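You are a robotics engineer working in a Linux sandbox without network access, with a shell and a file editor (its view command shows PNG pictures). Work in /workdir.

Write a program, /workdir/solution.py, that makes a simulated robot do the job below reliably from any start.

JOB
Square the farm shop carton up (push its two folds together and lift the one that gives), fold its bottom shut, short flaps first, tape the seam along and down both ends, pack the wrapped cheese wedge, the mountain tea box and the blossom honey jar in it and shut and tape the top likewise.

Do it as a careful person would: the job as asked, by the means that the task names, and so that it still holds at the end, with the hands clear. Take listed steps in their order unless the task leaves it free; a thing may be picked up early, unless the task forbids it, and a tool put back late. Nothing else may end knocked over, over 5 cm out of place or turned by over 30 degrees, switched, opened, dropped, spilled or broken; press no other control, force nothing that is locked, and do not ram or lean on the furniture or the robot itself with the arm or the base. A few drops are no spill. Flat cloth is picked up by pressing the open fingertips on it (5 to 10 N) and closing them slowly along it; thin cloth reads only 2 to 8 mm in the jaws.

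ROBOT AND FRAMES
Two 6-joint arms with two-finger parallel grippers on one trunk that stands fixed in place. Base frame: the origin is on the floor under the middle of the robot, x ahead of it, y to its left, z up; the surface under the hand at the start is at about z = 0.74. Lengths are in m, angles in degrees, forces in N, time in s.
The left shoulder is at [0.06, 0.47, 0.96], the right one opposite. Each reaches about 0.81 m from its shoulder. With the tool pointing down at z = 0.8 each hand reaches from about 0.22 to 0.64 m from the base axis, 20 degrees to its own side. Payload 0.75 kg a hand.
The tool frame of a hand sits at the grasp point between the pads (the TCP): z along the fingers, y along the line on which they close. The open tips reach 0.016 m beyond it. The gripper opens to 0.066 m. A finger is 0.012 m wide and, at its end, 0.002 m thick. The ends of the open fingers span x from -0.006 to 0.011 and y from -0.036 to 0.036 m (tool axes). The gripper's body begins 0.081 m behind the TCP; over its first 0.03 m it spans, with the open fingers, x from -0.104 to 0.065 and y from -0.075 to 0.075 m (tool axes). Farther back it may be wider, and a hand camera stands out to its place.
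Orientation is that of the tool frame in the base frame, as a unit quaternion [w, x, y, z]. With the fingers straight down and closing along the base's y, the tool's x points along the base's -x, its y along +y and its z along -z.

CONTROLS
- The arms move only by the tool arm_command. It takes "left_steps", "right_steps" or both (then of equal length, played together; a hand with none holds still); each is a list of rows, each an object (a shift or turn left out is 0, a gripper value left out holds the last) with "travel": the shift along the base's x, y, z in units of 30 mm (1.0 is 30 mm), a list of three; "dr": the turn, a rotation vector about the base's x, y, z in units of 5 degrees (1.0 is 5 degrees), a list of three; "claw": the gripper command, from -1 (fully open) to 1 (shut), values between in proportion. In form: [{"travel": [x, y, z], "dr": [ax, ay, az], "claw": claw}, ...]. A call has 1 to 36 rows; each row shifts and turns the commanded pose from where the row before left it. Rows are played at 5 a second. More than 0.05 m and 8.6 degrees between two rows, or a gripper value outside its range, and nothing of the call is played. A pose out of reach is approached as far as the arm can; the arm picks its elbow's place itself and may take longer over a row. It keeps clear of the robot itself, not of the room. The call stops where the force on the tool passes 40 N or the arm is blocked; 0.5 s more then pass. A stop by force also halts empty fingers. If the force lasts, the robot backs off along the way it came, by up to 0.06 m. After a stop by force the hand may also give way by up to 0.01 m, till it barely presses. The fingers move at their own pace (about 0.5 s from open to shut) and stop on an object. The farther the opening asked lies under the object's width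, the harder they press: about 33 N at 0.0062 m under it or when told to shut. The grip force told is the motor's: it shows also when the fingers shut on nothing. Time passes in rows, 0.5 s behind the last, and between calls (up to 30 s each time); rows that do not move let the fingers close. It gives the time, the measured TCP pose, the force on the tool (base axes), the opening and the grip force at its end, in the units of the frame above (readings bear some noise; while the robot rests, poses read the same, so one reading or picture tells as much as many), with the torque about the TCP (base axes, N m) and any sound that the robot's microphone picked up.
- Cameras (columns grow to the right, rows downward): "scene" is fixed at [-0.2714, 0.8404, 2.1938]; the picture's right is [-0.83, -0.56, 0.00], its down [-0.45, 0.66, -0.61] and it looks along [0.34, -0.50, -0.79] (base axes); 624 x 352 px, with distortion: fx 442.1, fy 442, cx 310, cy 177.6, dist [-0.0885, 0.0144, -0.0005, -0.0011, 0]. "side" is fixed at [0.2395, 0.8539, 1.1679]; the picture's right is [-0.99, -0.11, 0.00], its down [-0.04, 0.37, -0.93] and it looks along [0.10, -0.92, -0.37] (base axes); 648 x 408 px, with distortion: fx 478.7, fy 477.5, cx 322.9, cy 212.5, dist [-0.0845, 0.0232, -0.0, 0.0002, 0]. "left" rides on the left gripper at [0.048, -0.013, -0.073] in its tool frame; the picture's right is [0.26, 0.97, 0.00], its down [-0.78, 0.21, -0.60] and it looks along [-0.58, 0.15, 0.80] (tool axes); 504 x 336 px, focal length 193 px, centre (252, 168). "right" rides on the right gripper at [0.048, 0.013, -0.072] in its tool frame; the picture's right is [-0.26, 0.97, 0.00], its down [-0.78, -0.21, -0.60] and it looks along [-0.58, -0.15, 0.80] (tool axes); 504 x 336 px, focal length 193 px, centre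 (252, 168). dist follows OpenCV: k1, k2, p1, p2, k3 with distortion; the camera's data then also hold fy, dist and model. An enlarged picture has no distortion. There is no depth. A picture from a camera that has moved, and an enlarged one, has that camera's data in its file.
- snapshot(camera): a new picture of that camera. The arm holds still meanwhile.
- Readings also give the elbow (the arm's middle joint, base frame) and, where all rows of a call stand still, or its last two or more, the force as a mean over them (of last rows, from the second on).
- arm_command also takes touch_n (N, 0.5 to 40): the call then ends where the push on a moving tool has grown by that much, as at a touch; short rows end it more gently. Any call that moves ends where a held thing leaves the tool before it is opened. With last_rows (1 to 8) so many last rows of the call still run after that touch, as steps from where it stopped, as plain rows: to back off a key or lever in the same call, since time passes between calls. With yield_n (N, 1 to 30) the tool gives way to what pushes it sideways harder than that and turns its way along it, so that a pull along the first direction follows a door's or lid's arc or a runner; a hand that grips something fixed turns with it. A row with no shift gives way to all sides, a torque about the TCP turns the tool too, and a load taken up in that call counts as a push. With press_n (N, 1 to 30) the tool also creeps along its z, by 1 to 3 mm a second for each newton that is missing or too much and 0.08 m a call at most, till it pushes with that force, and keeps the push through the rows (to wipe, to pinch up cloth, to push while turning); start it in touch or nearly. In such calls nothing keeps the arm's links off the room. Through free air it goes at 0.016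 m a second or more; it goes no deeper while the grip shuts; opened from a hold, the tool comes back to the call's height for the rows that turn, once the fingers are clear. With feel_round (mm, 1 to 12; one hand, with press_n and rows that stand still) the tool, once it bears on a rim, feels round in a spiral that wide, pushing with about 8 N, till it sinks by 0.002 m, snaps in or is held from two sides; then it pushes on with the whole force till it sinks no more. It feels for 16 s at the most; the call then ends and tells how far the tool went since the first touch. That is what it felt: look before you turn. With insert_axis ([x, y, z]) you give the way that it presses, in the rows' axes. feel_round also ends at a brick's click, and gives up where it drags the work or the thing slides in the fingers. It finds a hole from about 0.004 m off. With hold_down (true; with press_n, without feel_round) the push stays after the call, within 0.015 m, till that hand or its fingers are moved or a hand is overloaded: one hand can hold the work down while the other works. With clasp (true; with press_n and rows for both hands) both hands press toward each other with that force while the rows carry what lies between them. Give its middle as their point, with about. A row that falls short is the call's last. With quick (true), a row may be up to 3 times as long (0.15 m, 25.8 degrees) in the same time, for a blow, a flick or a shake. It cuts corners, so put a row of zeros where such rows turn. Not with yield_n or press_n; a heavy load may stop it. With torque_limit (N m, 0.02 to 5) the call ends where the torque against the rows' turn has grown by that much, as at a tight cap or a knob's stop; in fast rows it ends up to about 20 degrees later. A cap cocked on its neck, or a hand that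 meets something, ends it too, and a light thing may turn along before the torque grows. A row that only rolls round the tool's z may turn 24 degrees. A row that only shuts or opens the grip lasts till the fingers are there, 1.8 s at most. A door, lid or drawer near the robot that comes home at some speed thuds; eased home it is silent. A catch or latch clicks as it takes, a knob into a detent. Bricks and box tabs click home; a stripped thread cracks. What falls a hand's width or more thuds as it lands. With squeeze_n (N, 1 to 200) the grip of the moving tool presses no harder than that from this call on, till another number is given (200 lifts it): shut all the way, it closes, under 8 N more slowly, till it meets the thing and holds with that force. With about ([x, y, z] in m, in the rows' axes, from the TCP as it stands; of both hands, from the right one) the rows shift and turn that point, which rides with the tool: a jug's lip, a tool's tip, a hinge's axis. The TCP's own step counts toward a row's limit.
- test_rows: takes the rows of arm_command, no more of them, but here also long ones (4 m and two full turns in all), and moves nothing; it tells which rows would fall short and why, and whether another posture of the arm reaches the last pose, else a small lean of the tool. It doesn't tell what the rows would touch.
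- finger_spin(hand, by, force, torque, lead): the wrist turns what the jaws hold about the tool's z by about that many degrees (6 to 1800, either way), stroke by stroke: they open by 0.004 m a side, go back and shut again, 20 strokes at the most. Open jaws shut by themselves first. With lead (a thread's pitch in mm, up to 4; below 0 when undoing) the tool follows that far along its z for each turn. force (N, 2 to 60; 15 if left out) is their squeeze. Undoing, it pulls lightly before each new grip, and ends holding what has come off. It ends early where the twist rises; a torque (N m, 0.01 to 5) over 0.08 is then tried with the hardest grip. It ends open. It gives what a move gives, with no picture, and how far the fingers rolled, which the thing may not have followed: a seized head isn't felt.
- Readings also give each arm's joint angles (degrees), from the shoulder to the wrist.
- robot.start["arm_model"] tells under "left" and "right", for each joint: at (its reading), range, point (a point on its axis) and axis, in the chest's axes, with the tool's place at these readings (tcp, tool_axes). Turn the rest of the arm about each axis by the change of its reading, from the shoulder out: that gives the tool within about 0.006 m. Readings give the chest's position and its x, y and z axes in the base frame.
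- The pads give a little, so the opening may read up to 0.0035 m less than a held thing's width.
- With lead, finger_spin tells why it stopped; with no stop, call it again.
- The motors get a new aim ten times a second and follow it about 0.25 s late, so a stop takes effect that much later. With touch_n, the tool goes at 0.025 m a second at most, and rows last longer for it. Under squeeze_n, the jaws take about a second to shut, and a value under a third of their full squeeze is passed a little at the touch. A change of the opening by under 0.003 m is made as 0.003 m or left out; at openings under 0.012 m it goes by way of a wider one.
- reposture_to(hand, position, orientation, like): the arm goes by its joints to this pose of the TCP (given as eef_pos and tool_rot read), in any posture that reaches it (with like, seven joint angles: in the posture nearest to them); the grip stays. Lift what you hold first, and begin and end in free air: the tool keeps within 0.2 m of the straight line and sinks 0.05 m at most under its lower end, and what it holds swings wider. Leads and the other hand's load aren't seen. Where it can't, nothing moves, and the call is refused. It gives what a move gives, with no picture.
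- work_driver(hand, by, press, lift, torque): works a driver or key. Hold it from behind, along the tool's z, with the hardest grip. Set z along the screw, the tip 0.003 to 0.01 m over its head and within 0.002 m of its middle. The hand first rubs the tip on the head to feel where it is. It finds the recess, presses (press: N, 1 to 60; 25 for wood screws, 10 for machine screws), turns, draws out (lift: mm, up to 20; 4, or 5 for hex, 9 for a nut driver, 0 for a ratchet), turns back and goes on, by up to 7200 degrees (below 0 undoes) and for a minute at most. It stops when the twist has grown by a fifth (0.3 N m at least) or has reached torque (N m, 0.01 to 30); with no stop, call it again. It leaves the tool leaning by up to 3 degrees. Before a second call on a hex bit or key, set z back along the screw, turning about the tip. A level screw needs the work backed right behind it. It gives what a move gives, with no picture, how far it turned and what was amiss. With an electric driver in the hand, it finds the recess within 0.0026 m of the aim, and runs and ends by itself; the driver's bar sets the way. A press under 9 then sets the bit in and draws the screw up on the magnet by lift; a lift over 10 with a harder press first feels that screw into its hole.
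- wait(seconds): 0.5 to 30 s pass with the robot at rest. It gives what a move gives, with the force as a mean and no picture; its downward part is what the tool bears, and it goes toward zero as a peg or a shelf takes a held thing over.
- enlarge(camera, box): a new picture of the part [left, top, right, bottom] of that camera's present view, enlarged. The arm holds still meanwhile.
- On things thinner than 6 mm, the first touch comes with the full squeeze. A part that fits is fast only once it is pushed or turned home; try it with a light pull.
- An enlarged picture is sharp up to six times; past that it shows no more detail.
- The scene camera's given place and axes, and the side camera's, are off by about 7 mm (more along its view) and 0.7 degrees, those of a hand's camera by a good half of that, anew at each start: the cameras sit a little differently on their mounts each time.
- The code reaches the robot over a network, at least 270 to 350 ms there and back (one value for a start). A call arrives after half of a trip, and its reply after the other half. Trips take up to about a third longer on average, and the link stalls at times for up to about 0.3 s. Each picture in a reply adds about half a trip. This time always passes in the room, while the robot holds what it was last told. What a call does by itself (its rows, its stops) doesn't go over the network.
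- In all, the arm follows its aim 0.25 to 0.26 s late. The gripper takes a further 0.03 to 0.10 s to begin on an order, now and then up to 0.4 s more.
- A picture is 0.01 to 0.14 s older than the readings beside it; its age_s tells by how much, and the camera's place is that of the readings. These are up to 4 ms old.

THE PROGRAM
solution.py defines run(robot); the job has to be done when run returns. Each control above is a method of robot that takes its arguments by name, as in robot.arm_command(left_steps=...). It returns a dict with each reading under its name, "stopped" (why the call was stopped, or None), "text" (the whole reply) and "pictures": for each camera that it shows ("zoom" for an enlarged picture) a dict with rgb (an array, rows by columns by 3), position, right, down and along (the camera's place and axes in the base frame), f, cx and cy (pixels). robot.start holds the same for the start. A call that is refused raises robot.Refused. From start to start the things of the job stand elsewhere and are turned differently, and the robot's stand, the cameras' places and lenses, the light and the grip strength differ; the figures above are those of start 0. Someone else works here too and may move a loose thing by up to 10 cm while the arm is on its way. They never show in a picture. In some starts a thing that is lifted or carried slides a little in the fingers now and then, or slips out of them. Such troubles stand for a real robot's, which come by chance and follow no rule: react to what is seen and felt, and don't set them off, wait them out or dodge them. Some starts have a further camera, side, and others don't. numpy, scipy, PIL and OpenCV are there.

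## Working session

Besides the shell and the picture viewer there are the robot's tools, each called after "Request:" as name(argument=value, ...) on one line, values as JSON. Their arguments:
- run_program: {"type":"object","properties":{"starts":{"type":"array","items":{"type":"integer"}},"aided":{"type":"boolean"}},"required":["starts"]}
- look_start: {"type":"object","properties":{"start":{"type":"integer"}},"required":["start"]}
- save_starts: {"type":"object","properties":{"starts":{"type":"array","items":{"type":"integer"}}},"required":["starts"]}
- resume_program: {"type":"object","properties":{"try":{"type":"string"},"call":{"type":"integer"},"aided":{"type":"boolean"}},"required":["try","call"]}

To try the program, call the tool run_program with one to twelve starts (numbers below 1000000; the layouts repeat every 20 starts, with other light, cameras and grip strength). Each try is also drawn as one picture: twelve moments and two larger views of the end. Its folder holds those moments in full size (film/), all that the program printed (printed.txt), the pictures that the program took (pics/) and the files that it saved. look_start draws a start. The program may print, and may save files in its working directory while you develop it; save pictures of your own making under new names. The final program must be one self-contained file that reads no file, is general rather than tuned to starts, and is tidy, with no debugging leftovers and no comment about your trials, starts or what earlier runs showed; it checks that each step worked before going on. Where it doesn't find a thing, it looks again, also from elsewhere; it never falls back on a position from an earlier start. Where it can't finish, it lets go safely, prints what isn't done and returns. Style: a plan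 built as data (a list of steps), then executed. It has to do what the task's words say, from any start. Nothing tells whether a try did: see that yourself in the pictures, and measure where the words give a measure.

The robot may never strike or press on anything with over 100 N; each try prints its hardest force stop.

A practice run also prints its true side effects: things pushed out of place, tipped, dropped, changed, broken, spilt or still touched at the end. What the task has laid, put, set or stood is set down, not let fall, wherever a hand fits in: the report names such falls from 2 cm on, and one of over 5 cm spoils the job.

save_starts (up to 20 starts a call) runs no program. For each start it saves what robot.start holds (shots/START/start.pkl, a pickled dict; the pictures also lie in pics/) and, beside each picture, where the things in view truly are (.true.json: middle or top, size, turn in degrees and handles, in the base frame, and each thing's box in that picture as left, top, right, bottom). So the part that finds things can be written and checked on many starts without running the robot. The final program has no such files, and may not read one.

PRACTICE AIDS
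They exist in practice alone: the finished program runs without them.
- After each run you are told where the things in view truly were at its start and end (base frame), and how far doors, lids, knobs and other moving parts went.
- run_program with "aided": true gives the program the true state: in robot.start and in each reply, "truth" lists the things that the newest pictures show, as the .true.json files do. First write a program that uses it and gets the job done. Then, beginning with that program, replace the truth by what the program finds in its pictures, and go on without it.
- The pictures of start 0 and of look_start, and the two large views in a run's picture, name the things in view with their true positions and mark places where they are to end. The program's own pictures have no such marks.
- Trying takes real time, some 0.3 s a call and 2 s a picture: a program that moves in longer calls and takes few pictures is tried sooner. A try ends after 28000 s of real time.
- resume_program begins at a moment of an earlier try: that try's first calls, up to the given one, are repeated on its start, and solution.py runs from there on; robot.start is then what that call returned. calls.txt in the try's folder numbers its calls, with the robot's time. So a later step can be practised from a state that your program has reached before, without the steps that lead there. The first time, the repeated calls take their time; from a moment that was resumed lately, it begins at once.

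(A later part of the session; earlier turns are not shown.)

```bash
cd /workdir; cat src/a_geom.py src/b_arms.py
```

```text
"""Squares, tapes, packs and closes the farm shop carton with a two-armed robot.

The robot calibrates its arms on the flat carton, finds every thing by fitting a model's outline
to the pictures of its hand cameras, and works through PLAN, checking each step as it goes.
Lengths are in metres, angles in degrees, forces in newtons.
"""
import itertools
import re
from dataclasses import dataclass, field, replace
from functools import partial

import cv2
import numpy as np
from scipy.ndimage import binary_fill_holes, map_coordinates
from scipy.optimize import least_squares
from scipy.spatial import ConvexHull
from scipy.spatial.transform import Rotation


class Failed(Exception):
    """A step could not be done, or its check showed that it had not worked."""


# ---------------------------------------------------------------------------------------------
# Geometry
# ---------------------------------------------------------------------------------------------

X, Y, Z = np.eye(3)
DOWN = np.diag([-1.0, 1.0, -1.0])       # fingers straight down, closing along y
TABLE = 0.74
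SIDES = {"left": 1, "right": -1}


def vec(*values):
    return np.array(values, float)


def sin(angle):
    return np.sin(np.radians(angle))


def cos(angle):
    return np.cos(np.radians(angle))


def norm(v):
    return float(np.linalg.norm(v))


def wrap(angle, period=360):
    return (angle + period / 2) % period - period / 2


def heading(v):
    return float(np.degrees(np.arctan2(v[1], v[0])))


def rx(angle):
    c, s = cos(angle), sin(angle)
    return np.array([[1, 0, 0], [0, c, -s], [0, s, c]])


def ry(angle):
    c, s = cos(angle), sin(angle)
    return np.array([[c, 0, s], [0, 1, 0], [-s, 0, c]])


def rz(angle):
    c, s = cos(angle), sin(angle)
    return np.array([[c, -s, 0], [s, c, 0], [0, 0, 1]])


def turn(rotation_vector):
    return cv2.Rodrigues(np.radians(np.asarray(rotation_vector, float)))[0]


def turn_of(matrix):
    return np.degrees(Rotation.from_matrix(matrix).as_rotvec())


def leaning(toward, tilt, yaw):
    """A hand turned by yaw whose fingers lean from the vertical by tilt, toward a heading."""
    return turn(tilt * vec(sin(toward), -cos(toward), 0)) @ rz(yaw) @ DOWN


def block(xs, ys, zs):
    return np.array(list(itertools.product(xs, ys, zs)), float)


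def rounded(xs, ys, zs, radius):
    """A block with rounded edges."""
    ball = block((-1, 0, 1), (-1, 0, 1), (-1, 0, 1))
    ball = ball[ball.any(1)]
    cores = block(*((low + radius, high - radius) for low, high in (xs, ys, zs)))
    points = (cores[:, None] + radius * ball / np.linalg.norm(ball, axis=1, keepdims=True)).reshape(-1, 3)
    return points[ConvexHull(points).vertices]


def drum(x, y, radius, zs, corners=24):
    angles = np.arange(corners) * 360 / corners
    return np.array([[x + radius * cos(a), y + radius * sin(a), z] for z in zs for a in angles])


@dataclass(frozen=True)
class Pose:
    """A pose of a tool; as a waypoint it may also set the opening and a force to push with."""
    p: np.ndarray
    R: np.ndarray
    opening: float = None
    push: np.ndarray = field(default_factory=lambda: np.zeros(3))

    def __add__(self, shift):
        return replace(self, p=self.p + shift)

    def __matmul__(self, inner):
        return replace(inner, p=self.place(inner.p), R=self.R @ inner.R)

    def but(self, **changes):
        return replace(self, **changes)

    def place(self, points):
        return np.asarray(points) @ self.R.T + self.p

    def back(self, distance):
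        return self + self.R[:, 2] * -distance

    @property
    def inverted(self):
        return Pose(-self.p @ self.R, self.R.T)


# ---------------------------------------------------------------------------------------------
# The arms' kinematics and the shape of a hand
# ---------------------------------------------------------------------------------------------

SHOULDER = {"left": vec(0.06, 0.47, 0.96), "right": vec(0.06, -0.47, 0.96)}
JOINT_SIGN = {"left": vec(-1, 1, 1, -1, 1, -1), "right": np.ones(6)}
UPPER_ARM, FOREARM, HAND = vec(0.0596, 0, 0.3), 0.3, 0.1997
EASY_RANGE = vec((-120, 120), (-40, 66), (28, 146), (-160, 160), (13, 112), (-162, 162))
STRETCH = 0.6                           # the farthest that a wrist gets from its shoulder
WIDE = 0.066
TIP = vec(0.0025, 0, 0.016)             # midway between the two fingertips
HAND_POINTS = np.concatenate([
    block([-0.003, 0.008], [-0.035, 0.035], [0.016]),                   # fingertips
    block([-0.012, 0.016], [-0.044, 0.044], [-0.006]),
    block([-0.024, 0.024], [-0.059, 0, 0.059], [-0.04]),                # knuckles
    block([-0.03, 0.03], [-0.076, -0.038, 0, 0.038, 0.076], [-0.078]),  # rail
    block([-0.115, -0.07], [-0.022, 0.022], [-0.1, -0.143]),            # camera bracket
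    block([-0.035, 0.035], [-0.035, 0.035], [-0.14, -0.2])])            # wrist


def chain(side, q):
    """The tool's pose, and a point on each joint's axis with that axis, for joint angles q."""
    base = rz(q[0])
    upper = base @ ry(q[1])
    fore = upper @ ry(q[2] - 90)
    rolled = fore @ rx(q[3])
    hand = rolled @ ry(q[4])
    shoulder = SHOULDER[side]
    elbow = shoulder + upper @ UPPER_ARM
    wrist = elbow + fore[:, 0] * FOREARM
    pose = Pose(wrist + hand[:, 0] * HAND, hand @ rx(q[5]) @ ry(90))
    points = np.array([shoulder, shoulder, elbow, wrist, wrist, wrist])
    return pose, points, np.array([Z, base[:, 1], base[:, 1], fore[:, 0], rolled[:, 1], hand[:, 0]])


def forward(side, q):
    return chain(side, q)[0]


def inverse(side, pose):
    """The joint angles for a pose, with the elbow up and the wrist bent down; None if too far."""
    w = pose.p - pose.R[:, 2] * HAND - SHOULDER[side]
    out, upper = np.hypot(w[0], w[1]), norm(UPPER_ARM)
    spread = (upper ** 2 + w @ w - FOREARM ** 2) / (2 * upper * norm(w))
    if spread > 1:
        return None
    slant = np.degrees(np.arctan2(out, w[2]) - np.arccos(spread))
    q1, q2 = heading(w), slant - heading(UPPER_ARM[[2, 0]])
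    pitch = heading([out - upper * sin(slant), upper * cos(slant) - w[2]])
    m = (rz(q1) @ ry(pitch)).T @ pose.R @ ry(-90)
    q5 = np.degrees(np.arccos(np.clip(m[0, 0], -1, 1)))
    return vec(q1, q2, pitch + 90 - q2, heading([-m[2, 0], m[1, 0]]), q5, heading([m[0, 2], m[0, 1]]))


def reachable(side, *poses):
    """Whether the arm takes these poses with room to spare in every joint."""
    joints = [inverse(side, pose) for pose in poses]
    return all(q is not None and (q > EASY_RANGE[:, 0]).all() and (q < EASY_RANGE[:, 1]).all()
               for q in joints)


def tips_at(point, R, spot=TIP, **more):
    """The pose that puts a spot of the hand, by default between the fingertips, on a point."""
    return Pose(np.asarray(point, float) - R @ spot, R, **more)


def lowest(pose):
    return pose.place(HAND_POINTS)[:, 2].min()


def raised(side, pose, height):
    """The pose lifted till no part of the hand is below a height, and drawn in to stay in reach."""
    pose = pose + Z * max(0, height - lowest(pose))
    outward = (pose.back(HAND).p - SHOULDER[side]) * (1, 1, 0)
    rise = pose.back(HAND).p[2] - SHOULDER[side][2]
    return pose + outward * min(0, np.sqrt(max(STRETCH ** 2 - rise ** 2, 0)) / norm(outward) - 1)


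# ---------------------------------------------------------------------------------------------
# Moving the arms
# ---------------------------------------------------------------------------------------------

JOINT_PLAY = vec(0.16, 0.56, 0.48, 0.19, 0.24, 0.18)    # degrees by which a joint trails its order
JOINT_SAG = vec(0, 0.09, 0.07, 0.5, 0.4, 1.0)           # degrees per N m of the arm's own weight
JOINT_GIVE = vec(0.45, 0.2, 0.2, 0.6, 0.55, 0.8)        # degrees per N m of a load or a push
ROWS_PER_CALL = 36

# An arm's errors: its joints' offsets, its base's tilt and shift, its camera's turn and shift.
OFFSETS, BASE_TILT, BASE_SHIFT = slice(0, 6), slice(6, 8), slice(8, 11)
CAMERA_TURN, CAMERA_SHIFT = slice(11, 14), slice(14, 17)
ERROR_SPREAD = np.r_[2, 0.5, 0.5, 3, 3, 3, [0.25] * 2, [0.003] * 3, [0.35] * 3, [0.003] * 3]


def true_pose(side, joints, errors):
    tool, tilt = forward(side, joints + errors[OFFSETS]), turn([*errors[BASE_TILT], 0])
    return Pose(SHOULDER[side] + errors[BASE_SHIFT] + tilt @ (tool.p - SHOULDER[side]), tilt @ tool.R)


def true_joints(side, pose, errors):
    back = turn([*errors[BASE_TILT], 0]).T
    return inverse(side, Pose(SHOULDER[side] + back @ (pose.p - SHOULDER[side] - errors[BASE_SHIFT]),
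                              back @ pose.R))


def joint_torques(side, q, forces):
    """The torque on each joint from (point, force, number of joints that carry it) entries."""
    _, points, axes = chain(side, q)
    torques = np.zeros(6)
    for point, force, carried_by in forces:
        torques[:carried_by] += (axes * np.cross(point - points, force)).sum(1)[:carried_by]
    return torques


def own_weight(side, q):
    pose, (shoulder, _, elbow, wrist, _, _), _ = chain(side, q)
    masses = [(0.3 * shoulder + 0.7 * elbow, 0.8, 2), (0.65 * elbow + 0.35 * wrist, 0.32, 3),
              (0.2 * elbow + 0.8 * wrist, 0.41, 4), (pose.place([0, 0, -0.16]), 0.12, 5),
              (pose.place([-0.02, 0, -0.09]), 0.6, 6)]
    return joint_torques(side, q, [(at, -9.81 * mass * Z, n) for at, mass, n in masses])


class Arm:
    """One arm: turns true poses into orders, allowing for its joints' offsets, play and give."""

    def __init__(self, side, start):
        self.side = side
        self.errors = np.zeros_like(ERROR_SPREAD)
        self.load = (0.0, TIP)          # mass in the hand, and where it acts
        self.contact = TIP              # where pushes act
        self.take_reading(start)
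        self.restart()
        self.order = forward(side, self.joints - JOINT_SAG * own_weight(side, self.joints))
        self.camera = mounting(self, start["pictures"][side])

    def take_reading(self, reply):
        side = self.side
        w, x, y, z = reply[side + "_tool_rot"]
        self.read = Pose(vec(*reply[side + "_eef_pos"]), Rotation.from_quat([x, y, z, w]).as_matrix())
        self.joints = np.delete(vec(*reply[side + "_joint angles"]), 2) * JOINT_SIGN[side]
        self.opening = reply[side + "_grip_width"]

    def restart(self):
        """After a stop the robot takes the pose that it has reached as its order."""
        self.order, self.aim = self.read, self.pose
        self.drag, self.trim = np.zeros(6), np.zeros(6)

    @property
    def pose(self):
        return true_pose(self.side, self.joints, self.errors)

    @property
    def lag(self):
        """How far the tool is from where it was sent."""
        return self.pose.p - self.aim.p

    def correct(self, share):
        error = np.r_[self.lag, turn_of(self.pose.R @ self.aim.R.T)]
        if norm(error[:3]) < 0.04:
            self.trim -= share * error

    def row_to(self, target):
        """The row that takes the tool to a nearby true pose."""
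        side = self.side
        before, q = true_joints(side, self.aim, self.errors), true_joints(side, target, self.errors)
        if q is None:
            raise Failed(f"a pose is out of the {side} arm's reach")
        if before is not None:
            self.drag = np.clip(self.drag + wrap(q - before) / 0.3, -1, 1)
        mass, middle = self.load
        effort = joint_torques(side, q, [(target.place(self.contact), target.push, 6),
                                         (target.place(middle), 9.81 * mass * Z, 6)])
        wanted = forward(side, q - self.errors[OFFSETS] + JOINT_PLAY * self.drag
                         - JOINT_SAG * own_weight(side, q) + JOINT_GIVE * effort)
        shift = wanted.p + self.trim[:3] - self.order.p
        spin = turn_of(turn(self.trim[3:]) @ wanted.R @ self.order.R.T)
        shift *= min(1, 0.049 / (norm(shift) + 1e-9))
        spin *= min(1, 8.5 / (norm(spin) + 1e-9))
        self.order, self.aim = Pose(self.order.p + shift, turn(spin) @ self.order.R), target
        row = {"travel": (shift / 0.03).tolist(), "dr": (spin / 5).tolist()}
        if target.opening is not None:
            row["claw"] = claw(target.opening)
        return row


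def mounting(arm, picture):
    """The pose of a hand's camera in its tool frame."""
    tool = forward(arm.side, arm.joints)
    axes = Rotation.from_matrix(np.array([picture[key] for key in ("right", "down", "along")]).T)
    return Pose(tool.R.T @ (picture["position"] - tool.p), tool.R.T @ axes.as_matrix())


def claw(opening):
    return float(np.clip(1 - 2 * opening / WIDE, -1, 1))


def between(a, b, share):
    return Pose(a.p + (b.p - a.p) * share, turn(turn_of(b.R @ a.R.T) * share) @ a.R, b.opening,
                a.push + (b.push - a.push) * share)


class Rig:
    """Both arms and the robot's controls."""

    def __init__(self, robot):
        self.robot = robot
        self.arms = {side: Arm(side, robot.start) for side in SIDES}
        self.heard = ""

    def __getitem__(self, side):
        return self.arms[side]

    def send(self, control, **arguments):
        """Calls a control; returns whether it ran to its end."""
        try:
            reply = getattr(self.robot, control)(**arguments)
        except self.robot.Refused as refusal:
            raise Failed(f"the robot refused a call: {refusal}")
        for arm in self.arms.values():
            arm.take_reading(reply)
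        self.heard += reply["text"].partition("heard")[2].partition("\n")[0]
        return not reply["stopped"] and "out of reach" not in reply["text"]

    def move(self, *ways, step=0.03, swing=7, rest=0, free=0.5, must=True):
        """Moves in straight lines through waypoints, each a dict of poses by side.

        step and swing limit each row, and rest adds rows that stand still. free is the share of
        the remaining error that later moves make up for: 0 where a hand touches something.
        Returns whether the move ran to its end; with must, a stop is a failure.
        """
        last = {side: self[side].aim for way in ways for side in way}
        rows = []
        for way in ways:
            count = max(1, *(int(np.ceil(max(norm(pose.p - last[side].p) / step,
                                             norm(turn_of(pose.R @ last[side].R.T)) / swing) - 1e-6))
                             for side, pose in way.items()))
            rows += [{side: between(last[side], way.get(side, last[side]), k / count) for side in last}
                     for k in range(1, count + 1)]
            last.update(way)
        if any(true_joints(side, pose, self[side].errors) is None for row in rows for side, pose in row.items()):
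            raise Failed("a move leads out of the arms' reach")
        rows += [last] * rest
        for first in range(0, len(rows), ROWS_PER_CALL):
            steps = {side + "_steps": [self[side].row_to(row[side])
                                       for row in rows[first:first + ROWS_PER_CALL]] for side in last}
            if not self.send("arm_command", **steps):
                for side in last:
                    self[side].restart()
                if must:
                    raise Failed("an arm was stopped on its way")
                return False
        for side in last:
            self[side].correct(free)
        return True

    def travel(self, targets, above=0.0, free=0.5):
        """Swings by the joints to far poses, with the hands no lower than at either end of the way.

        Each hand first rises to the height `above`, and comes down from there at the end.
        """
        starts = {side: self[side].aim for side in targets}
        high = [{side: raised(side, pose, above) for side, pose in end.items()} for end in (starts, targets)]
        ends = {side: [inverse(side, end[side]) for end in high] for side in targets}
        if any(q is None for pair in ends.values() for q in pair):
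            raise Failed("a pose is out of the arms' reach")
        count = int(max(np.abs(b - a).max() for a, b in ends.values()) / 5) + 1
        ways = [{side: pose.but(opening=None, push=np.zeros(3)) for side, pose in high[0].items()}]
        for k in range(1, count + 1):
            ways.append({})
            for side, (a, b) in ends.items():
                pose = forward(side, a + (b - a) * k / count)
                floor = min(lowest(end[side]) for end in high)
                ways[-1][side] = raised(side, pose.but(opening=targets[side].opening), floor)
        ways += [{side: between(high[1][side], pose, k / 10) for side, pose in targets.items()}
                 for k in range(1, 10) if any(high[1][side].p[2] > pose.p[2] + 0.1 for side, pose in targets.items())]
        self.move(*ways, targets, step=0.03, swing=8, rest=2, free=free)

    def grip(self, side, opening, squeeze=200):
        """Sets the opening, waits for the fingers and returns the opening that they reached."""
        rows = [{"claw": claw(opening)}] + [{}] * (2 if opening else 6)
        self.send("arm_command", **{side + "_steps": rows}, squeeze_n=squeeze)
        return self[side].opening

    def wait(self, seconds):
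        self.send("wait", seconds=seconds)

    def look(self, side):
        return View(self[side], self.robot.snapshot(camera=side)["pictures"][side])
```

```bash
cd /workdir; cat src/d1_find.py src/d2_goods.py
```

```text
# ---------------------------------------------------------------------------------------------
# Steps: finding the things
# ---------------------------------------------------------------------------------------------

@dataclass
class Held:
    """A thing in a hand."""
    side: str
    thing: Thing
    pose: Pose                  # in the tool frame
    taken_from: np.ndarray      # its place on the table


class Job:
    """What the steps share: the arms, and what has been seen of the things."""

    def __init__(self, robot):
        self.rig = Rig(robot)
        self.places = {}            # of the things that lie on the table
        self.held = None
        self.lying = None           # the lying carton's place, and the angle between its walls
        self.carton = None          # the standing carton's middle, with x along its seam and z up
        self.flaps = (0, 0, 0, 0)   # the angles of its upper flaps
        self.colour_inside = {}     # by thing: how much of its colour the carton showed without it
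        self.gun_home = None        # the place where the tape gun is to be put back
        self.gun_left = None        # where it was seen once back; if it moves on, someone else did that
        self.gun_grip = None        # the grip in which it was taken
        self.taped_to = None        # how far along the seam the tape has been laid
        self.sounds = []            # what the tape has been heard to do
        self.nudge = None           # what feeling and listening have added to the roller's aim


LOOKOUTS = {
    FLAT_CARTON: [(0.36, -0.22), (0.42, -0.1), (0.38, -0.4)],
    GUN: [(0.38, -0.52), (0.33, -0.68), (0.52, -0.55), (0.35, -0.35)],
    **dict.fromkeys(GOODS, [(0.4, 0.17), (0.42, 0), (0.33, 0.3), (0.54, 0.2), (0.3, 0.06), (0.55, 0)])}
ALOFT = 1.01                    # a hand above this height is clear of all that is on the table
SQUARING_PLACE = vec(0.378, -0.08, 0)
WORK_PLACE, WORK_YAW = vec(0.36, -0.015, 0), -18


def look_at(rig, side, spot, distance=0.44, floor=ALOFT):
    """A hand's view of a spot on the table."""
    poses = viewpoints(rig[side], vec(spot[0], spot[1], TABLE), (distance, distance + 0.06), floor)
    if not poses:
        raise Failed(f"the {side} hand has no view of the table there")
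    rig.travel({side: nearest(side, poses)}, above=floor)
    return rig.look(side)


def find(job, *things):
    """Looks from one lookout after another till it has seen where the things are."""
    missing = list(things)
    side = "left" if things[0] in GOODS else "right"
    for spot in LOOKOUTS[things[0]]:
        view = look_at(job.rig, side, spot)
        for thing in list(missing):
            place = search([view], thing)
            if place is not None and side == "right":
                place = search([look_at(job.rig, side, place, 0.34, 0.93), view], thing)
            if place is not None:
                job.places[thing] = place
                missing.remove(thing)
        if not missing:
            return
    raise Failed("not found: the " + " and the ".join(thing.name for thing in missing))


def calibrate_arms(job):
    """Views the flat carton in many postures; how it seems to shift tells each arm's errors."""
    rig = job.rig
    rig.travel(PARK, above=ALOFT)
    for spot in LOOKOUTS[FLAT_CARTON]:
        guesses = likely_places([look_at(rig, "right", spot)], FLAT_CARTON)
        if not guesses:
            continue
        views, target = [], vec(max(guesses[0][0], 0.35), guesses[0][1], TABLE)
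        for side in ("right", "left"):
            for pose in most_varied(rig[side], viewpoints(rig[side], target, (0.3, 0.38, 0.46, 0.54), 0.9), 9):
                rig.travel({side: pose})
                views.append(rig.look(side))
            rig.travel({side: PARK[side]})
        fit = calibrate(rig, views, max(guesses, key=lambda g: covered(views, FLAT_CARTON.shape(g)).sum()))
        if fit.support > 0.7:
            job.places[FLAT_CARTON], job.lying = fit.values[:3], np.r_[fit.values[:3], FLAT]
            return
    raise Failed("the flat carton was not seen well enough")


def watch(rig, sides=SIDES):
    """Lifts the hands to where their cameras overlook the carton, and returns their views."""
    rig.travel({side: looking_at(rig[side], vec(0.37, -0.03, 0.86), 0.42, -70 * SIDES[side], 33, -60 * SIDES[side])
                for side in sides}, above=ALOFT)
    return [rig.look(side) for side in sides]


def fit_carton(views, shape, guesses, spread):
    """The carton's values from the best of some guesses, or from near them if it has been moved."""
    def best_fit(starts):
        return max((fit_outline(views, shape, start, spread, (20, 10, 5, 3)) for start in starts),
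                   key=lambda fit: fit.support)

    fit = best_fit(guesses)
    if fit.support < 0.7:
        shifts = block(np.arange(-3, 4) * 0.035, np.arange(-3, 4) * 0.035, (-40, -20, 0, 20, 40))
        fit = best_fit([fit.values] + [max((np.r_[guess[:3] + shift, guess[3:]] for shift in shifts),
                                           key=lambda start: covered(views, shape(start)).sum())
                                       for guess in guesses])
    if fit.support < 0.5:
        raise Failed("the carton does not look as it should")
    return fit.values


def measure_lying(job):
    """Renews the lying carton's values. It may have been slid to its place, and opened out."""
    def opened(lying, corner):
        return np.r_[table_frame(lying).place(Y * WIDTH * (cos(lying[3]) - cos(corner)) / 2)[:2], lying[2], corner]

    guesses = [opened(lying, corner) for lying in (job.lying, np.r_[SQUARING_PLACE, FLAT]) for corner in (FLAT, 60, 90)]
    job.lying = fit_carton(watch(job.rig), lying_carton, guesses, (0.03, 0.03, 10, 15))


def measure_carton(job, *flaps, sides=SIDES):
    """Renews the standing carton's pose and its upper flaps' angles, from guesses at those; returns
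    the views that they were taken from."""
    height = job.carton.p[2]

    def shape(values):
        frame = Pose(vec(values[0], values[1], height), rz(values[2]))
        return carton_parts(frame, values[3], values[4:], 90 * (height < BOTTOM_UP))

    guesses = [np.r_[job.carton.p[:2], heading(job.carton.R[:, 0]), 90, angles] for angles in flaps or [job.flaps]]
    views = watch(job.rig, sides)
    x, y, yaw, corner, *job.flaps = fit_carton(views, shape, guesses, (0.03, 0.03, 10, 3, 10, 10, 10, 10))
    job.carton = Pose(vec(x, y, height), rz(yaw))
    if abs(corner - 90) > 12:
        raise Failed("the carton does not stand square")
    return views


def look_again(job):
    """Renews what is known of the carton after a step that may have been left half done."""
    if job.carton:
        right, _, left, _ = job.flaps
        measure_carton(job, *((a, short, b, short) for a, b in ((right, left), (55, left), (55, 55), (90, 90))
                              for short in (0, 85)))
    elif job.lying is not None:
        measure_lying(job)


# ---------------------------------------------------------------------------------------------
# Steps: picking things up and making room
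# ---------------------------------------------------------------------------------------------

SHELF = [(0.578, 0.26), (0.24, 0.23), (0.578, 0.168), (0.578, 0.12),    # where the goods wait
         (0.55, 0.275), (0.6, 0.275), (0.578, 0.21), (0.24, 0.19), (0.24, 0.27)]
RELAYS = block((0.4, 0.47, 0.33), (0.05, -0.03, 0.12), [0])[:, :2]      # both hands reach these
ROOM_NEEDED = [(0.22, 0.505, -0.5, 0.135), (0.3, 0.505, 0.135, 0.5)]    # x and y ranges, for the hands
PACKING_LEAN = 15
LEANS = (PACKING_LEAN, 0, 25, -15, 35, 45, 55)
YAWS = (0, 180, 90, 270, 30, 210, 150, 330, 60, 240, 120, 300)
CARRYING = 0.85                                                         # goods pass over each other
OPEN_CARTON = [block([-0.115, 0.115], [-half, half], heights)           # its walls, and its spread flaps
               for half, heights in ((0.08, [-0.06, 0.06]), (0.102, [0.06, 0.085]), (0.122, [0.085, 0.125]))]


def headroom(job):
    return CARRYING if job.carton is None else 0.96


def grips(thing, leans):
    """The poses in which a hand can hold a thing, in the thing's frame."""
    return [Pose(thing.grip, leaning(yaw, lean, yaw), WIDE) for lean in leans for yaw in thing.grip_turns]


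def hover(pose):
    return pose.back(0.1) + Z * 0.025


def inside(box, points, margin=0.0):
    return ((box.min(0) - margin < points) & (points < box.max(0) + margin)).all(1).any()


def meets_carton(frame, points, margin):
    return any(inside(box, frame.inverted.place(points), margin) for box in OPEN_CARTON)


def is_clear(job, thing, points, margin):
    """Whether points keep off the robot's platform, the standing carton and all things but one."""
    return not (inside(PLATFORM, points) or job.carton and meets_carton(job.carton, points, margin)
                or any(other.touches(place, points, margin)
                       for other, place in job.places.items() if other is not thing))


def hand_room(pose):
    return np.concatenate([pose.back(distance).place(HAND_POINTS) for distance in (0, 0.025)])


def can_hold(job, side, thing, place, grip):
    pose = table_frame(place) @ grip
    return (reachable(side, pose, hover(pose)) and lowest(pose) > TABLE + 0.002
            and is_clear(job, thing, hand_room(pose), 0.006))


def packing_grip(job, thing, place):
    """The left hand's best grip for packing a thing, with the carton where it stands or will stand."""
    frame, planned = table_frame(place), Pose(WORK_PLACE + Z * UPRIGHT, rz(WORK_YAW))
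    options = [grip for grip in grips(thing, [PACKING_LEAN]) if can_hold(job, "left", thing, place, grip)
               and (job.carton or not meets_carton(planned, hand_room(frame @ grip), 0.018))]
    return min(options, key=lambda grip: abs(inverse("left", frame @ grip)[5]), default=None)


def out_of_the_way(thing, place, slack=0.0):
    x, y, _ = thing.footprint(place).T
    return not any(((x0 + slack < x) & (x < x1 - slack) & (y0 < y) & (y < y1 - slack)).any()
                   for x0, x1, y0, y1 in ROOM_NEEDED)


def ways_to_move(job, side, thing, place):
    """Yields a grip on a thing and a free place to take it to, for one spot after another: on the
    shelf with the left hand, or where the left hand reaches with the right one."""
    def suits(grip, goal):
        if not (is_clear(job, thing, thing.footprint(goal), 0.028) and can_hold(job, side, thing, goal, grip)):
            return False
        if side == "left":
            return out_of_the_way(thing, goal) and packing_grip(job, thing, goal)
        return any(can_hold(job, "left", thing, goal, other) for other in grips(thing, [PACKING_LEAN]))

    held = [grip for grip in grips(thing, LEANS) if can_hold(job, side, thing, place, grip)]
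    for spot in SHELF if side == "left" else RELAYS:
        ways = ((grip, np.r_[spot, yaw]) for yaw in YAWS for grip in held[:8])
        yield from itertools.islice((way for way in ways if suits(*way)), 1)


def shelving(job, waiting):
    """The left hand's moves that bring the most of the waiting goods to the shelf, in their order."""
    best = []
    for thing in waiting:
        place = job.places[thing]
        for grip, goal in list(itertools.islice(ways_to_move(job, "left", thing, place), 3)):
            job.places[thing] = goal
            moves = [("left", thing, grip, goal)] + shelving(job, [other for other in waiting if other is not thing])
            job.places[thing] = place
            if len(moves) == len(waiting):
                return moves
            best = max(best, moves, key=len)
    return best


def pick_up(job, side, thing, grip, squeeze, above):
    """Closes a hand on a thing, looking twice on the way. Returns False, with the thing's place
    renewed, if it was not where it was thought to be or is not between the fingers."""
    rig, arm = job.rig, job.rig[side]
    rig.travel({side: hover(table_frame(job.places[thing]) @ grip)}, above=above)
    for distance in (0.06, 0.03):
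        known, seen = table_frame(job.places[thing]), search([rig.look(side)], thing, job.places[thing])
        if seen is None:
            find(job, thing)
            return False
        job.places[thing] = seen
        pose = table_frame(seen) @ grip
        if norm(pose.p - (known @ grip).p) > 0.025 or abs(turn_of(pose.R @ (known @ grip).R.T)[2]) > 15:
            return False
        rig.move({side: pose.back(distance)}, rest=2)
    if rig.move({side: pose}, step=0.01, rest=2, free=0, must=False) and norm(arm.lag) < 0.009:
        if abs(rig.grip(side, 0, squeeze) - thing.grip_width) < 0.009:
            job.held = Held(side, thing, grip.inverted, job.places.pop(thing))
            return True
        rig.grip(side, WIDE)
    rig.move({side: hover(pose)})
    find(job, thing)
    return False


def let_go(job):
    job.rig.grip(job.held.side, WIDE)
    job.rig[job.held.side].load, job.held = (0.0, TIP), None


def measure_held(job):
    """Renews a held thing's pose in the hand from that hand's own view, as it may have slid."""
    held = job.held
    view, parts = job.rig.look(held.side), [("red", HANDLE)] if held.thing is GUN else held.thing.parts
    view.known[:] = True                # it lies in front of the fingers

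    def pose(droop, x, y, z):
        return Pose(vec(x, y, z), ry(-droop)) @ held.pose

    def shape(values):
        return [(colour, (view.tool @ pose(*values)).place(corners)) for colour, corners in parts]

    fit = max((fit_outline([view], shape, (droop, 0, 0, 0), (5, 0.01, 0.0015, 0.005), (30, 15, 7, 3))
               for droop in (0, -8, 8)), key=lambda fit: fit.matched.sum())
    if fit.support < 0.3:
        raise Failed(f"the {held.thing.name} is not in the hand as it should be")
    droop, x, _, z = fit.values
    held.pose = pose(droop, x, 0, z if held.thing is GUN else np.clip(z / 2, -0.002, 0.008))


def lift_good(job, side, thing, grip):
    if not pick_up(job, side, thing, grip, 15, headroom(job)):
        return False
    arm = job.rig[side]
    pose, arm.load = arm.aim.but(opening=None), (0.15, np.zeros(3))
    job.rig.move({side: pose + Z * 0.025}, {side: hover(pose)}, step=0.02, free=0)
    return True


def set_down(job, goal):
    """Sets the held one of the goods on the table, and looks where it has come to stand."""
    rig, held = job.rig, job.held
    side, thing = held.side, held.thing
    rig.travel({side: hover(table_frame(goal) @ held.pose.inverted)}, above=headroom(job))
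    measure_held(job)
    pose = table_frame(goal) @ held.pose.inverted
    rig.move({side: pose + Z * 0.025}, rest=1)
    rig.move({side: pose}, step=0.007, rest=2, free=0)
    let_go(job)
    rig.move({side: pose.back(0.04)}, {side: hover(pose)}, rest=1)
    seen = search([rig.look(side)], thing, goal)
    if seen is None:
        find(job, thing)
    else:
        job.places[thing] = seen


def can_move(job, thing, place):
    return any(next(ways_to_move(job, side, thing, place), None) for side in SIDES)


def slide_box(job, thing):
    """Draws a box that no hand can grip to where one can, with the fingertips on its top."""
    rig, place = job.rig, job.places[thing]
    top = vec(place[0], place[1], TABLE + thing.room[2])
    for yaw, tilt, side in itertools.product((0, 45, -45, 90, -90), (25, 35, 45, 55), SIDES):
        toward = heading(top - SHOULDER[side])
        touch = tips_at(top, leaning(toward, tilt, toward + yaw), vec(0.008, 0, 0.016), opening=0.015)
        if not reachable(side, touch, touch + Z * 0.04) or not is_clear(job, thing, touch.place(HAND_POINTS), 0.004):
            continue
        for length, way in itertools.product((0.05, 0.08, 0.11), (180, 150, 210, 120, 240, 90, 270, 60, 30)):
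            shift = length * vec(cos(way), sin(way), 0)
            swept = np.concatenate([thing.footprint(place + shift * k / 4) for k in range(1, 5)])
            if (is_clear(job, thing, np.r_[swept, (touch + shift).place(HAND_POINTS)], 0.004)
                    and reachable(side, touch + shift)
                    and all(can_move(job, thing, place + shift * k) for k in (0.8, 1))):
                rig.travel({side: touch + Z * 0.04}, above=headroom(job))
                pressed = (touch + Z * -0.003).but(push=Z * -5)
                rig.move({side: touch + Z * 0.008}, {side: pressed}, {side: pressed + shift},
                         {side: touch + shift + Z * 0.05}, step=0.008, free=0)
                rig.travel({side: PARK[side]}, above=headroom(job))
                find(job, thing)
                return True
    return False


def set_aside(job, things):
    """Brings goods to where the left hand can fetch them, and where they leave room for the carton."""
    rig = job.rig

    def ready(thing):
        place = job.places[thing]
        return (job.carton or out_of_the_way(thing, place, 0.012)) and packing_grip(job, thing, place)

    for _ in range(12):
        waiting = [thing for thing in things if not ready(thing)]
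        if not waiting:
            return
        relays = (("right", thing, *way) for thing in waiting
                  for way in ways_to_move(job, "right", thing, job.places[thing]))
        side, thing, grip, goal = next(itertools.chain(shelving(job, waiting), relays), [None] * 4)
        if side != "left":
            rig.travel(PARK, above=headroom(job))
        if not side:
            if not any(slide_box(job, thing) for thing in waiting if thing is not JAR):
                raise Failed("no hand can get at the " + waiting[0].name)
        elif lift_good(job, side, thing, grip):
            set_down(job, goal)
        if side == "right":
            rig.travel({side: PARK[side]}, above=headroom(job))
    raise Failed("the goods could not be set aside")


def make_room(job):
    find(job, *GOODS)
    set_aside(job, GOODS)
```

```bash
cd /workdir; cat src/d5_tape.py src/e_plan.py
```

```text
# ---------------------------------------------------------------------------------------------
# Steps: the tape gun
# ---------------------------------------------------------------------------------------------

DROOP = 44                      # the gun's head sinks by this much, till its tail bears on the hand
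FLEX = 7                        # degrees by which it gives in the fingers, per N m
NOSE = 0.196                    # from the grip to where the head rests on the table
SKID = 0.014                    # the head slides forward as the handle is laid down
HEAD_WEIGHT = 3                 # as if it hung at the roller
WALL = END + ROLLER_RADIUS      # where the roller touches an end wall
FLAP_TOP = LONG_HINGE + BOARD / 2
FACINGS = (-90, 0, 90)          # of the near wall, the top and the far wall; on these the gun has:
LEAN = (24, 22, 5)              # a lean onto the roller's right end
TOE_IN = (-8, 5, 3)             # a turn about their normal
LANE = (0.004, 0.013, 0.008)    # an aim to the left of the seam
LIFTED = 2 * ROLLER_RADIUS      # at this height it has no lean, lest it slide off its tail
WALL_RIPS, SEAM_RIPS = 3, 12    # so often the roll is heard along an end wall, and along the seam
SHIFTS = (0.013, -0.013, 0.026, -0.026, 0.04)               # across the seam, where the tape won't stick
SWUNG_OUT = Pose(vec(0.37, -0.45, 1.1), rz(199) @ DOWN)     # between these the gun is swung round
SWUNG_IN = Pose(SWUNG_OUT.p, rz(90) @ DOWN)


def take_gun(job):
    """Lifts the gun's handle in a light grip while its head stays down, and then grips it hard."""
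    rig, arm = job.rig, job.rig["right"]
    rig.travel({"right": PARK["right"]}, above=ALOFT)
    find(job, GUN)
    for _ in range(5):
        fitting = (grip for grip in grips(GUN, (0, -10)) if can_hold(job, "right", GUN, job.places[GUN], grip))
        job.gun_grip = next(fitting, None)
        if job.gun_grip is None:
            raise Failed("the tape gun is out of the right hand's reach")
        if pick_up(job, "right", GUN, job.gun_grip, 10, 0.9):
            break
    else:
        raise Failed("the tape gun could not be picked up")
    if job.gun_home is None or job.gun_left is not None and norm((job.held.taken_from - job.gun_left)[:2]) > 0.02:
        job.gun_home = job.held.taken_from
    job.gun_left = None
    arm.load = (0.15, np.zeros(3))
    rig.move(*({"right": pose} for pose in gun_lift(job, job.held.taken_from)[1:]), step=0.012, rest=2, free=0)
    rig.grip("right", 0)
    arm.load = (0.25, vec(0.04, 0, 0.05))
    rig.travel({"right": SWUNG_OUT}, above=0.97, free=0)
    job.held.pose = Pose(X * 0.01, ry(-DROOP)) @ grips(GUN, [0])[0].inverted


def gun_lift(job, place):
    """The hand's way up from the gun lying at a place, leaving the gun's head where it is."""
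    pose = table_frame(place) @ job.gun_grip.but(opening=None)
    return [pose + NOSE * (pose.R[:, 0] * (1 - cos(angle)) + Z * sin(angle)) for angle in np.linspace(0, DROOP + 8, 5)]


def return_gun(job):
    rig = job.rig
    rest, *lower, top = gun_lift(job, job.gun_home - rz(job.gun_home[2]) @ X * SKID)
    for pose in (SWUNG_IN, SWUNG_OUT)[norm(turn_of(rig["right"].aim.R @ rest.R.T)) < 60:]:
        rig.travel({"right": pose}, free=0)
    rig.travel({"right": top}, above=0.97, free=0)
    rig.move(*({"right": pose} for pose in lower[::-1]), step=0.015, free=0)
    rig["right"].load, rig["right"].contact = (0.0, TIP), TIP
    rig.move({"right": rest + Z * 0.0015}, step=0.008, rest=2, free=0)
    let_go(job)
    rig.move({"right": hover(rest)}, rest=1)


def check_gun(job):
    """Looks whether the gun lies where it was, and sets it right if it does not."""
    for _ in range(3):
        find(job, GUN)
        off = job.places[GUN] - job.gun_home
        if norm(off[:2]) < 0.03 and abs(wrap(off[2])) < 15:
            job.gun_left = job.places[GUN]
            return
        take_gun(job)
        return_gun(job)
    raise Failed("the tape gun is not back in its place")


def gun_at(job, along, height, pitch, force=(0, 0, 0)):
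    """The right hand's waypoint for the roller's middle at a place along the seam and a height over
    the flaps, the handle raised by pitch and the roller pressing with a force. Lean and toe-in keep
    the gun's tail against the hand; the lean is less where the wrist would straighten."""
    facing = np.sign(along) * np.interp(height, (0, ROLLER_RADIUS), (90, 0))
    most, toe_in, lane = (np.interp(facing, FACINGS, values) for values in (LEAN, TOE_IN, LANE))
    most = np.interp(height, (ROLLER_RADIUS, LIFTED), (most, 0))
    ahead, _, normal = ry(facing).T
    middle, push = vec(along, lane, FLAP_TOP + height) + job.nudge, job.carton.R @ force
    hands = []
    for lean in np.arange(min(most, 4), most + 0.5):
        roller = job.carton @ Pose(middle + normal * ROLLER_HALF * sin(lean),
                                   turn(-toe_in * normal) @ turn(lean * ahead) @ ry(pitch) @ rx(90))
        hand = roller @ (job.held.pose.inverted + -ROLLER)
        flex = turn(FLEX * np.cross(roller.p - hand.p, push + Z * HEAD_WEIGHT))
        hand = Pose(hand.p, flex @ hand.R, push=push)
        joints = true_joints("right", hand, job.rig["right"].errors)
        if hands and joints is not None and joints[4] - job.rig["right"].errors[4] < 14:
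            break
        hands.append(hand)
    return {"right": hands[-1]}


def roll(job, *stations, step=0.004):
    """Moves the gun, and returns what the tape was heard to do: "rip" as it comes off the roll,
    "snap" as it parts."""
    job.rig.heard = ""
    job.rig.move(*(gun_at(job, *station) for station in stations), step=step, swing=step * 500, rest=2, free=0)
    sounds = re.findall("rip|snap", job.rig.heard)
    job.sounds += sounds
    return sounds


def gun_lag(job):
    return job.rig["right"].lag @ job.carton.R


def pressing(station, share):
    return *station[:3], station[3] * share


def lift_roller(job, station):
    along, height, pitch, force = station
    roll(job, (along - 0.012 * np.sign(force[0]), height - 0.012 * np.sign(force[2]), pitch), step=0.008)


def set_roller(job, station, onward=None):
    """Presses the roller on, and returns the sounds. Just past an edge, it feels its way onward or
    back till it neither slips off that edge nor tears the tape by leaving a gap."""
    gap = False
    for _ in range(10):
        lift_roller(job, station)
        sounds = roll(job, pressing(station, 0), station, step=0.008)
        if onward is None:
            return sounds
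        slipped = gun_lag(job) @ station[3] > 0.013 * norm(station[3])
        gap = not slipped and ("snap" in sounds or gap and not sounds)
        if not slipped and not gap:
            return sounds
        lift_roller(job, station)
        job.nudge += 0.005 * onward * (1 if slipped else -1)
    raise Failed("the roller would not stay on the carton")


def trials(job):
    """Yields the factor for the roller's force, for one try after another. Where the tape has been
    heard it tries again harder, and else it shifts the aim across the seam."""
    lane, shifts, share = job.nudge[1], list(SHIFTS), 1
    for attempt in range(10):
        before = len(job.sounds)
        yield share
        if len(job.sounds) > before and (attempt == 0 or job.nudge[1] != lane):
            lane, shifts, share = job.nudge[1], list(SHIFTS), 1.2
        elif shifts:
            job.nudge[1], share = lane + shifts.pop(0), 1.15
        else:
            break
    raise Failed("the tape would not stick")


def tape_wall(job, stations, onward=None):
    """Rolls up or down an end wall till enough tape has come off the roll in one piece, and returns
    the station where it has. If it only began too late, it begins again from farther back."""
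    for share in trials(job):
        for _ in range(2):
            sounds, heard = set_roller(job, pressing(stations[0], share), onward), 0
            for at, station in enumerate(stations[1:], 1):
                news = roll(job, pressing(station, share))
                sounds, heard = sounds + news, at if news else heard
                if sounds[-WALL_RIPS:] == ["rip"] * WALL_RIPS:
                    return station
                if at - heard > 4 or station[1] + job.nudge[2] + gun_lag(job)[2] > -0.012 and onward is None:
                    break
            lift_roller(job, station)
            if not heard or at - heard > 3:
                break
            job.nudge[2] += 0.005 * np.sign(stations[0][1] - stations[1][1])


def tape_seam(job, stations, onward=None):
    """Rolls along the seam to the last station or the seam's end, and returns where the tape was
    last heard. Where it falls silent or tears, the roller goes back there for another try."""
    heard = 0
    for share in trials(job):
        first = max(heard - 1, 0)
        set_roller(job, pressing(stations[first], share), None if first else onward)
        level, patience = -np.inf, 0.048
        for at, station in list(enumerate(stations))[first + 1:]:
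            along, sounds = station[0], roll(job, pressing(station, share))
            if "snap" in sounds:
                break
            if sounds:
                heard, patience = at, 0.034
            level = max(level, gun_lag(job)[2]) if along < -0.085 else -np.inf
            silence, dropped = stations[heard][0] - along, gun_lag(job)[2] < level - 0.0035
            whole = job.sounds[-WALL_RIPS - SEAM_RIPS:] == ["rip"] * (WALL_RIPS + SEAM_RIPS)
            at_end = sounds and along < (-0.098 if whole else -0.106)
            if (at_end or dropped or station is stations[-1]) and silence < 0.03:
                return stations[heard][0]
            if dropped or silence > patience:
                break
        lift_roller(job, station)


def cut_tape(job, last):
    """Tips the gun over its roller till the blade meets the wall and the tape is heard to snap."""
    roll(job, (-WALL, last[1] + 0.006, last[2], X * 2))
    job.nudge[2] = 0
    for height, pitch in itertools.product((-0.048, -0.038), (45, 51, 57, 63)):
        if roll(job, (-WALL, height, pitch, X * (3 if pitch < 50 else 4)))[-1:] == ["snap"]:
            return
    raise Failed("the tape was not cut")


def tape_far_end(job):
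    """The handle stands steeply here, to clear the left hand."""
    rig, job.nudge, job.sounds = job.rig, np.zeros(3), []
    rig.travel({"right": SWUNG_IN}, free=0)
    rig.travel(gun_at(job, WALL + 0.015, LIFTED, 66), free=0)
    measure_held(job)
    rig["right"].contact = job.held.pose.place(ROLLER)
    rig.move(gun_at(job, WALL + 0.015, -0.045, 76), step=0.012, rest=2)
    tape_wall(job, [(WALL, height, 76, X * -9) for height in np.arange(-0.045, 0.017, 0.007)])
    job.nudge[2] = 0
    roll(job, (WALL, -0.005, 76), (WALL, LIFTED, 74))
    seam = [(along, ROLLER_RADIUS, 72, Z * -10) for along in np.arange(0.091, 0.02, -0.007)]
    job.taped_to = tape_seam(job, seam, -X) + job.nudge[0]
    job.nudge[0] = 0


def tape_near_end(job):
    """The left hand makes way while the roller holds the flaps, and then steadies the far end."""
    rig = job.rig
    pitches = (15, 15) if job.carton.p[2] > UPRIGHT else (24, 39)       # to clear the platform

    def seam(first, last, spacing):
        return [(along, ROLLER_RADIUS, np.interp(along, (-0.11, 0.04), (35, 46)), Z * -10)
                for along in np.arange(first, last, -spacing)]

    left = rig["left"].aim.but(push=np.zeros(3))
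    rig.move({"left": left.back(0.025)}, {"left": left + job.carton.R @ vec(-0.01, 0.15, 0.05)}, step=0.015, free=0)
    roll(job, *((0.025, LIFTED, pitch) for pitch in range(72, 45, -5)), step=0.008)
    job.taped_to = tape_seam(job, seam(job.taped_to + 0.012, -0.07, 0.007))
    hold = job.carton @ tips_at((0.08, 0.012, FLAP_TOP), leaning(-70, 35, -160), opening=0.03)
    rig.travel({"left": hold + job.carton.R @ vec(0, 0.12, 0.07)}, free=0)
    rig.move({"left": hold + Z * 0.05}, {"left": hold + Z * 0.01}, rest=2)
    rig.move({"left": hold.but(push=Z * -14)}, step=0.003, rest=2, free=0)
    last = tape_seam(job, seam(job.taped_to, -0.16, 0.004))
    roll(job, (last, LIFTED, 35), (-WALL - 0.025, LIFTED, 35), step=0.014)
    rig.move({"left": hold.but(push=job.carton.R @ vec(-3, 0, -14))}, rest=1, free=0)
    job.nudge[0] = -0.004
    wall = [(-WALL, height, np.interp(height, (-0.06, -0.02), pitches[::-1]), X * 7)
            for height in np.arange(-0.016, -0.07, -0.007)]
    cut_tape(job, tape_wall(job, wall, -Z))
    rig.move(gun_at(job, -WALL - 0.025, -0.03, 50), gun_at(job, -WALL - 0.03, 0.04, 50), step=0.01, free=0)
    rig.move({"left": hold + Z * 0.06}, step=0.015, free=0)
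    rig.travel({"left": PARK["left"]}, above=ALOFT)


def bare_spots(job, side, spots, normal):
    """How many of some spots on a face of the carton are seen to have no tape on them, looking
    just like the card on either side."""
    rig, middle = job.rig, job.carton.place(spots.mean(0))
    clear = job.carton.p[2] + FLAP_TOP + 0.04

    def facing(pose):
        sight = pose.place(rig[side].camera.p) - middle
        return sight @ job.carton.R @ normal / norm(sight)

    poses = viewpoints(rig[side], middle, (0.22, 0.28), clear, (25, 35, 45), 0.1, 0.61)
    best = max(map(facing, poses), default=0)
    if best < 0.2:
        return 0
    rig.travel({side: nearest(side, [pose for pose in poses if facing(pose) > best - 0.08])}, above=clear)
    view = rig.look(side)
    rig.travel({side: PARK[side]}, above=clear)
    pixels = view.project(job.carton.place(spots + vec(0.011, -0.011, 0.045, -0.045)[:, None, None] * Y))
    tones = np.array([sample(view.saturation, pixels), np.log(sample(view.value, pixels) + 1)])
    in_sight = sample(view.past_fingers.astype(float), pixels).min(0) > 0.9
    return int((in_sight & (np.linalg.norm(tones[:, :2] - tones[:, 2:], axis=0).min(0) < 0.07)).sum())


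def check_tape(job):
    measure_carton(job, (90, 90, 90, 90))
    job.rig.travel(PARK, above=ALOFT)
    down = FLAP_TOP - vec(0.015, 0.032, 0.05)
    faces = [("seam", "left", block(np.linspace(-0.1, 0.1, 12), [0], [FLAP_TOP]), Z),
             ("near end", "left", block([-END], [0], down), -X),
             ("far end", "right", block([END], [0], down), X)]
    for name, side, spots, normal in faces:
        if bare_spots(job, side, spots, normal):
            raise Failed(f"the tape has a gap at the {name}")


# ---------------------------------------------------------------------------------------------
# The plan
# ---------------------------------------------------------------------------------------------

@dataclass
class Step:
    name: str
    action: callable
    back: int = 0               # after a failure, the work is taken up so many steps earlier


def shutting(end, fold_long_flaps):
    return [Step(f"fold the {end}'s long flaps", fold_long_flaps),
            Step("take the tape gun", take_gun, back=1),
            Step(f"tape the {end}'s far end", tape_far_end, back=2),
            Step(f"tape the {end}'s seam and near end", tape_near_end, back=3),
            Step("put the tape gun back", return_gun, back=-1),
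            Step("check the tape gun's place", check_gun),
            Step(f"check the {end}'s tape", check_tape, back=6)]


PLAN = [
    Step("find the flat carton and calibrate the arms", calibrate_arms),
    Step("set the goods aside", make_room),
    Step("slide the flat carton between the arms", centre_carton),
    Step("square the carton up", square_carton, back=1),
    Step("stand it bottom up", stand_bottom_up),
    Step("fold the bottom's short flaps", fold_bottom_short_flaps),
    Step("turn the seam toward the robot", turn_to_work_place),
    *shutting("bottom", fold_both_long_flaps),
    Step("turn the carton upright", turn_upright),
    Step("spread the top's long flaps", spread_long_flaps),
    Step("pack the cheese wedge", partial(pack, thing=CHEESE, along=0.062, roll=20)),
    Step("pack the tea box", partial(pack, thing=TEA, along=-0.062, roll=-20)),
    Step("pack the honey jar", partial(pack, thing=JAR, along=0, roll=0)),
    Step("fold the top's short flaps", fold_top_short_flaps),
    *shutting("top", fold_top_long_flaps)]
TRIES = 3                       # of any one step


def make_safe(job):
    """Lifts the hands clear, and puts back what one of them still holds."""
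    rig, held = job.rig, job.held
    if held and rig[held.side].opening < held.thing.grip_width / 2:
        let_go(job)
    for side, arm in rig.arms.items():
        if not (job.held and held.side == side):
            rig.grip(side, max(arm.opening, 0.02))
    drawn = {side: arm.aim.but(opening=None, push=np.zeros(3)).back(0.03) for side, arm in rig.arms.items()}
    rig.move(drawn, {side: raised(side, pose + Z * 0.08, 0.96) for side, pose in drawn.items()}, step=0.012, free=0)
    if job.held:
        rig.travel({side: PARK[side] for side in SIDES if side != held.side}, above=ALOFT)
        if held.thing is GUN:
            return_gun(job)
        else:
            set_down(job, held.taken_from)
    rig.travel(PARK, above=ALOFT)


def run(robot):
    job, number, failures = Job(robot), 0, [0] * len(PLAN)
    while number < len(PLAN):
        step = PLAN[number]
        try:
            step.action(job)
            number += 1
            continue
        except Failed as failure:
            print(f"Could not {step.name}: {failure}.")
        failures[number] += 1
        for _ in range(TRIES):
            try:
                make_safe(job)
                look_again(job)
                break
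            except Failed as failure:
                print(f"Could not clear the hands and look again: {failure}.")
        if job.held or failures[number] == TRIES:
            print("Not done: " + "; ".join(step.name for step in PLAN[number:]) + ".")
            return
        number -= step.back
    print("The carton is packed and taped.")
```

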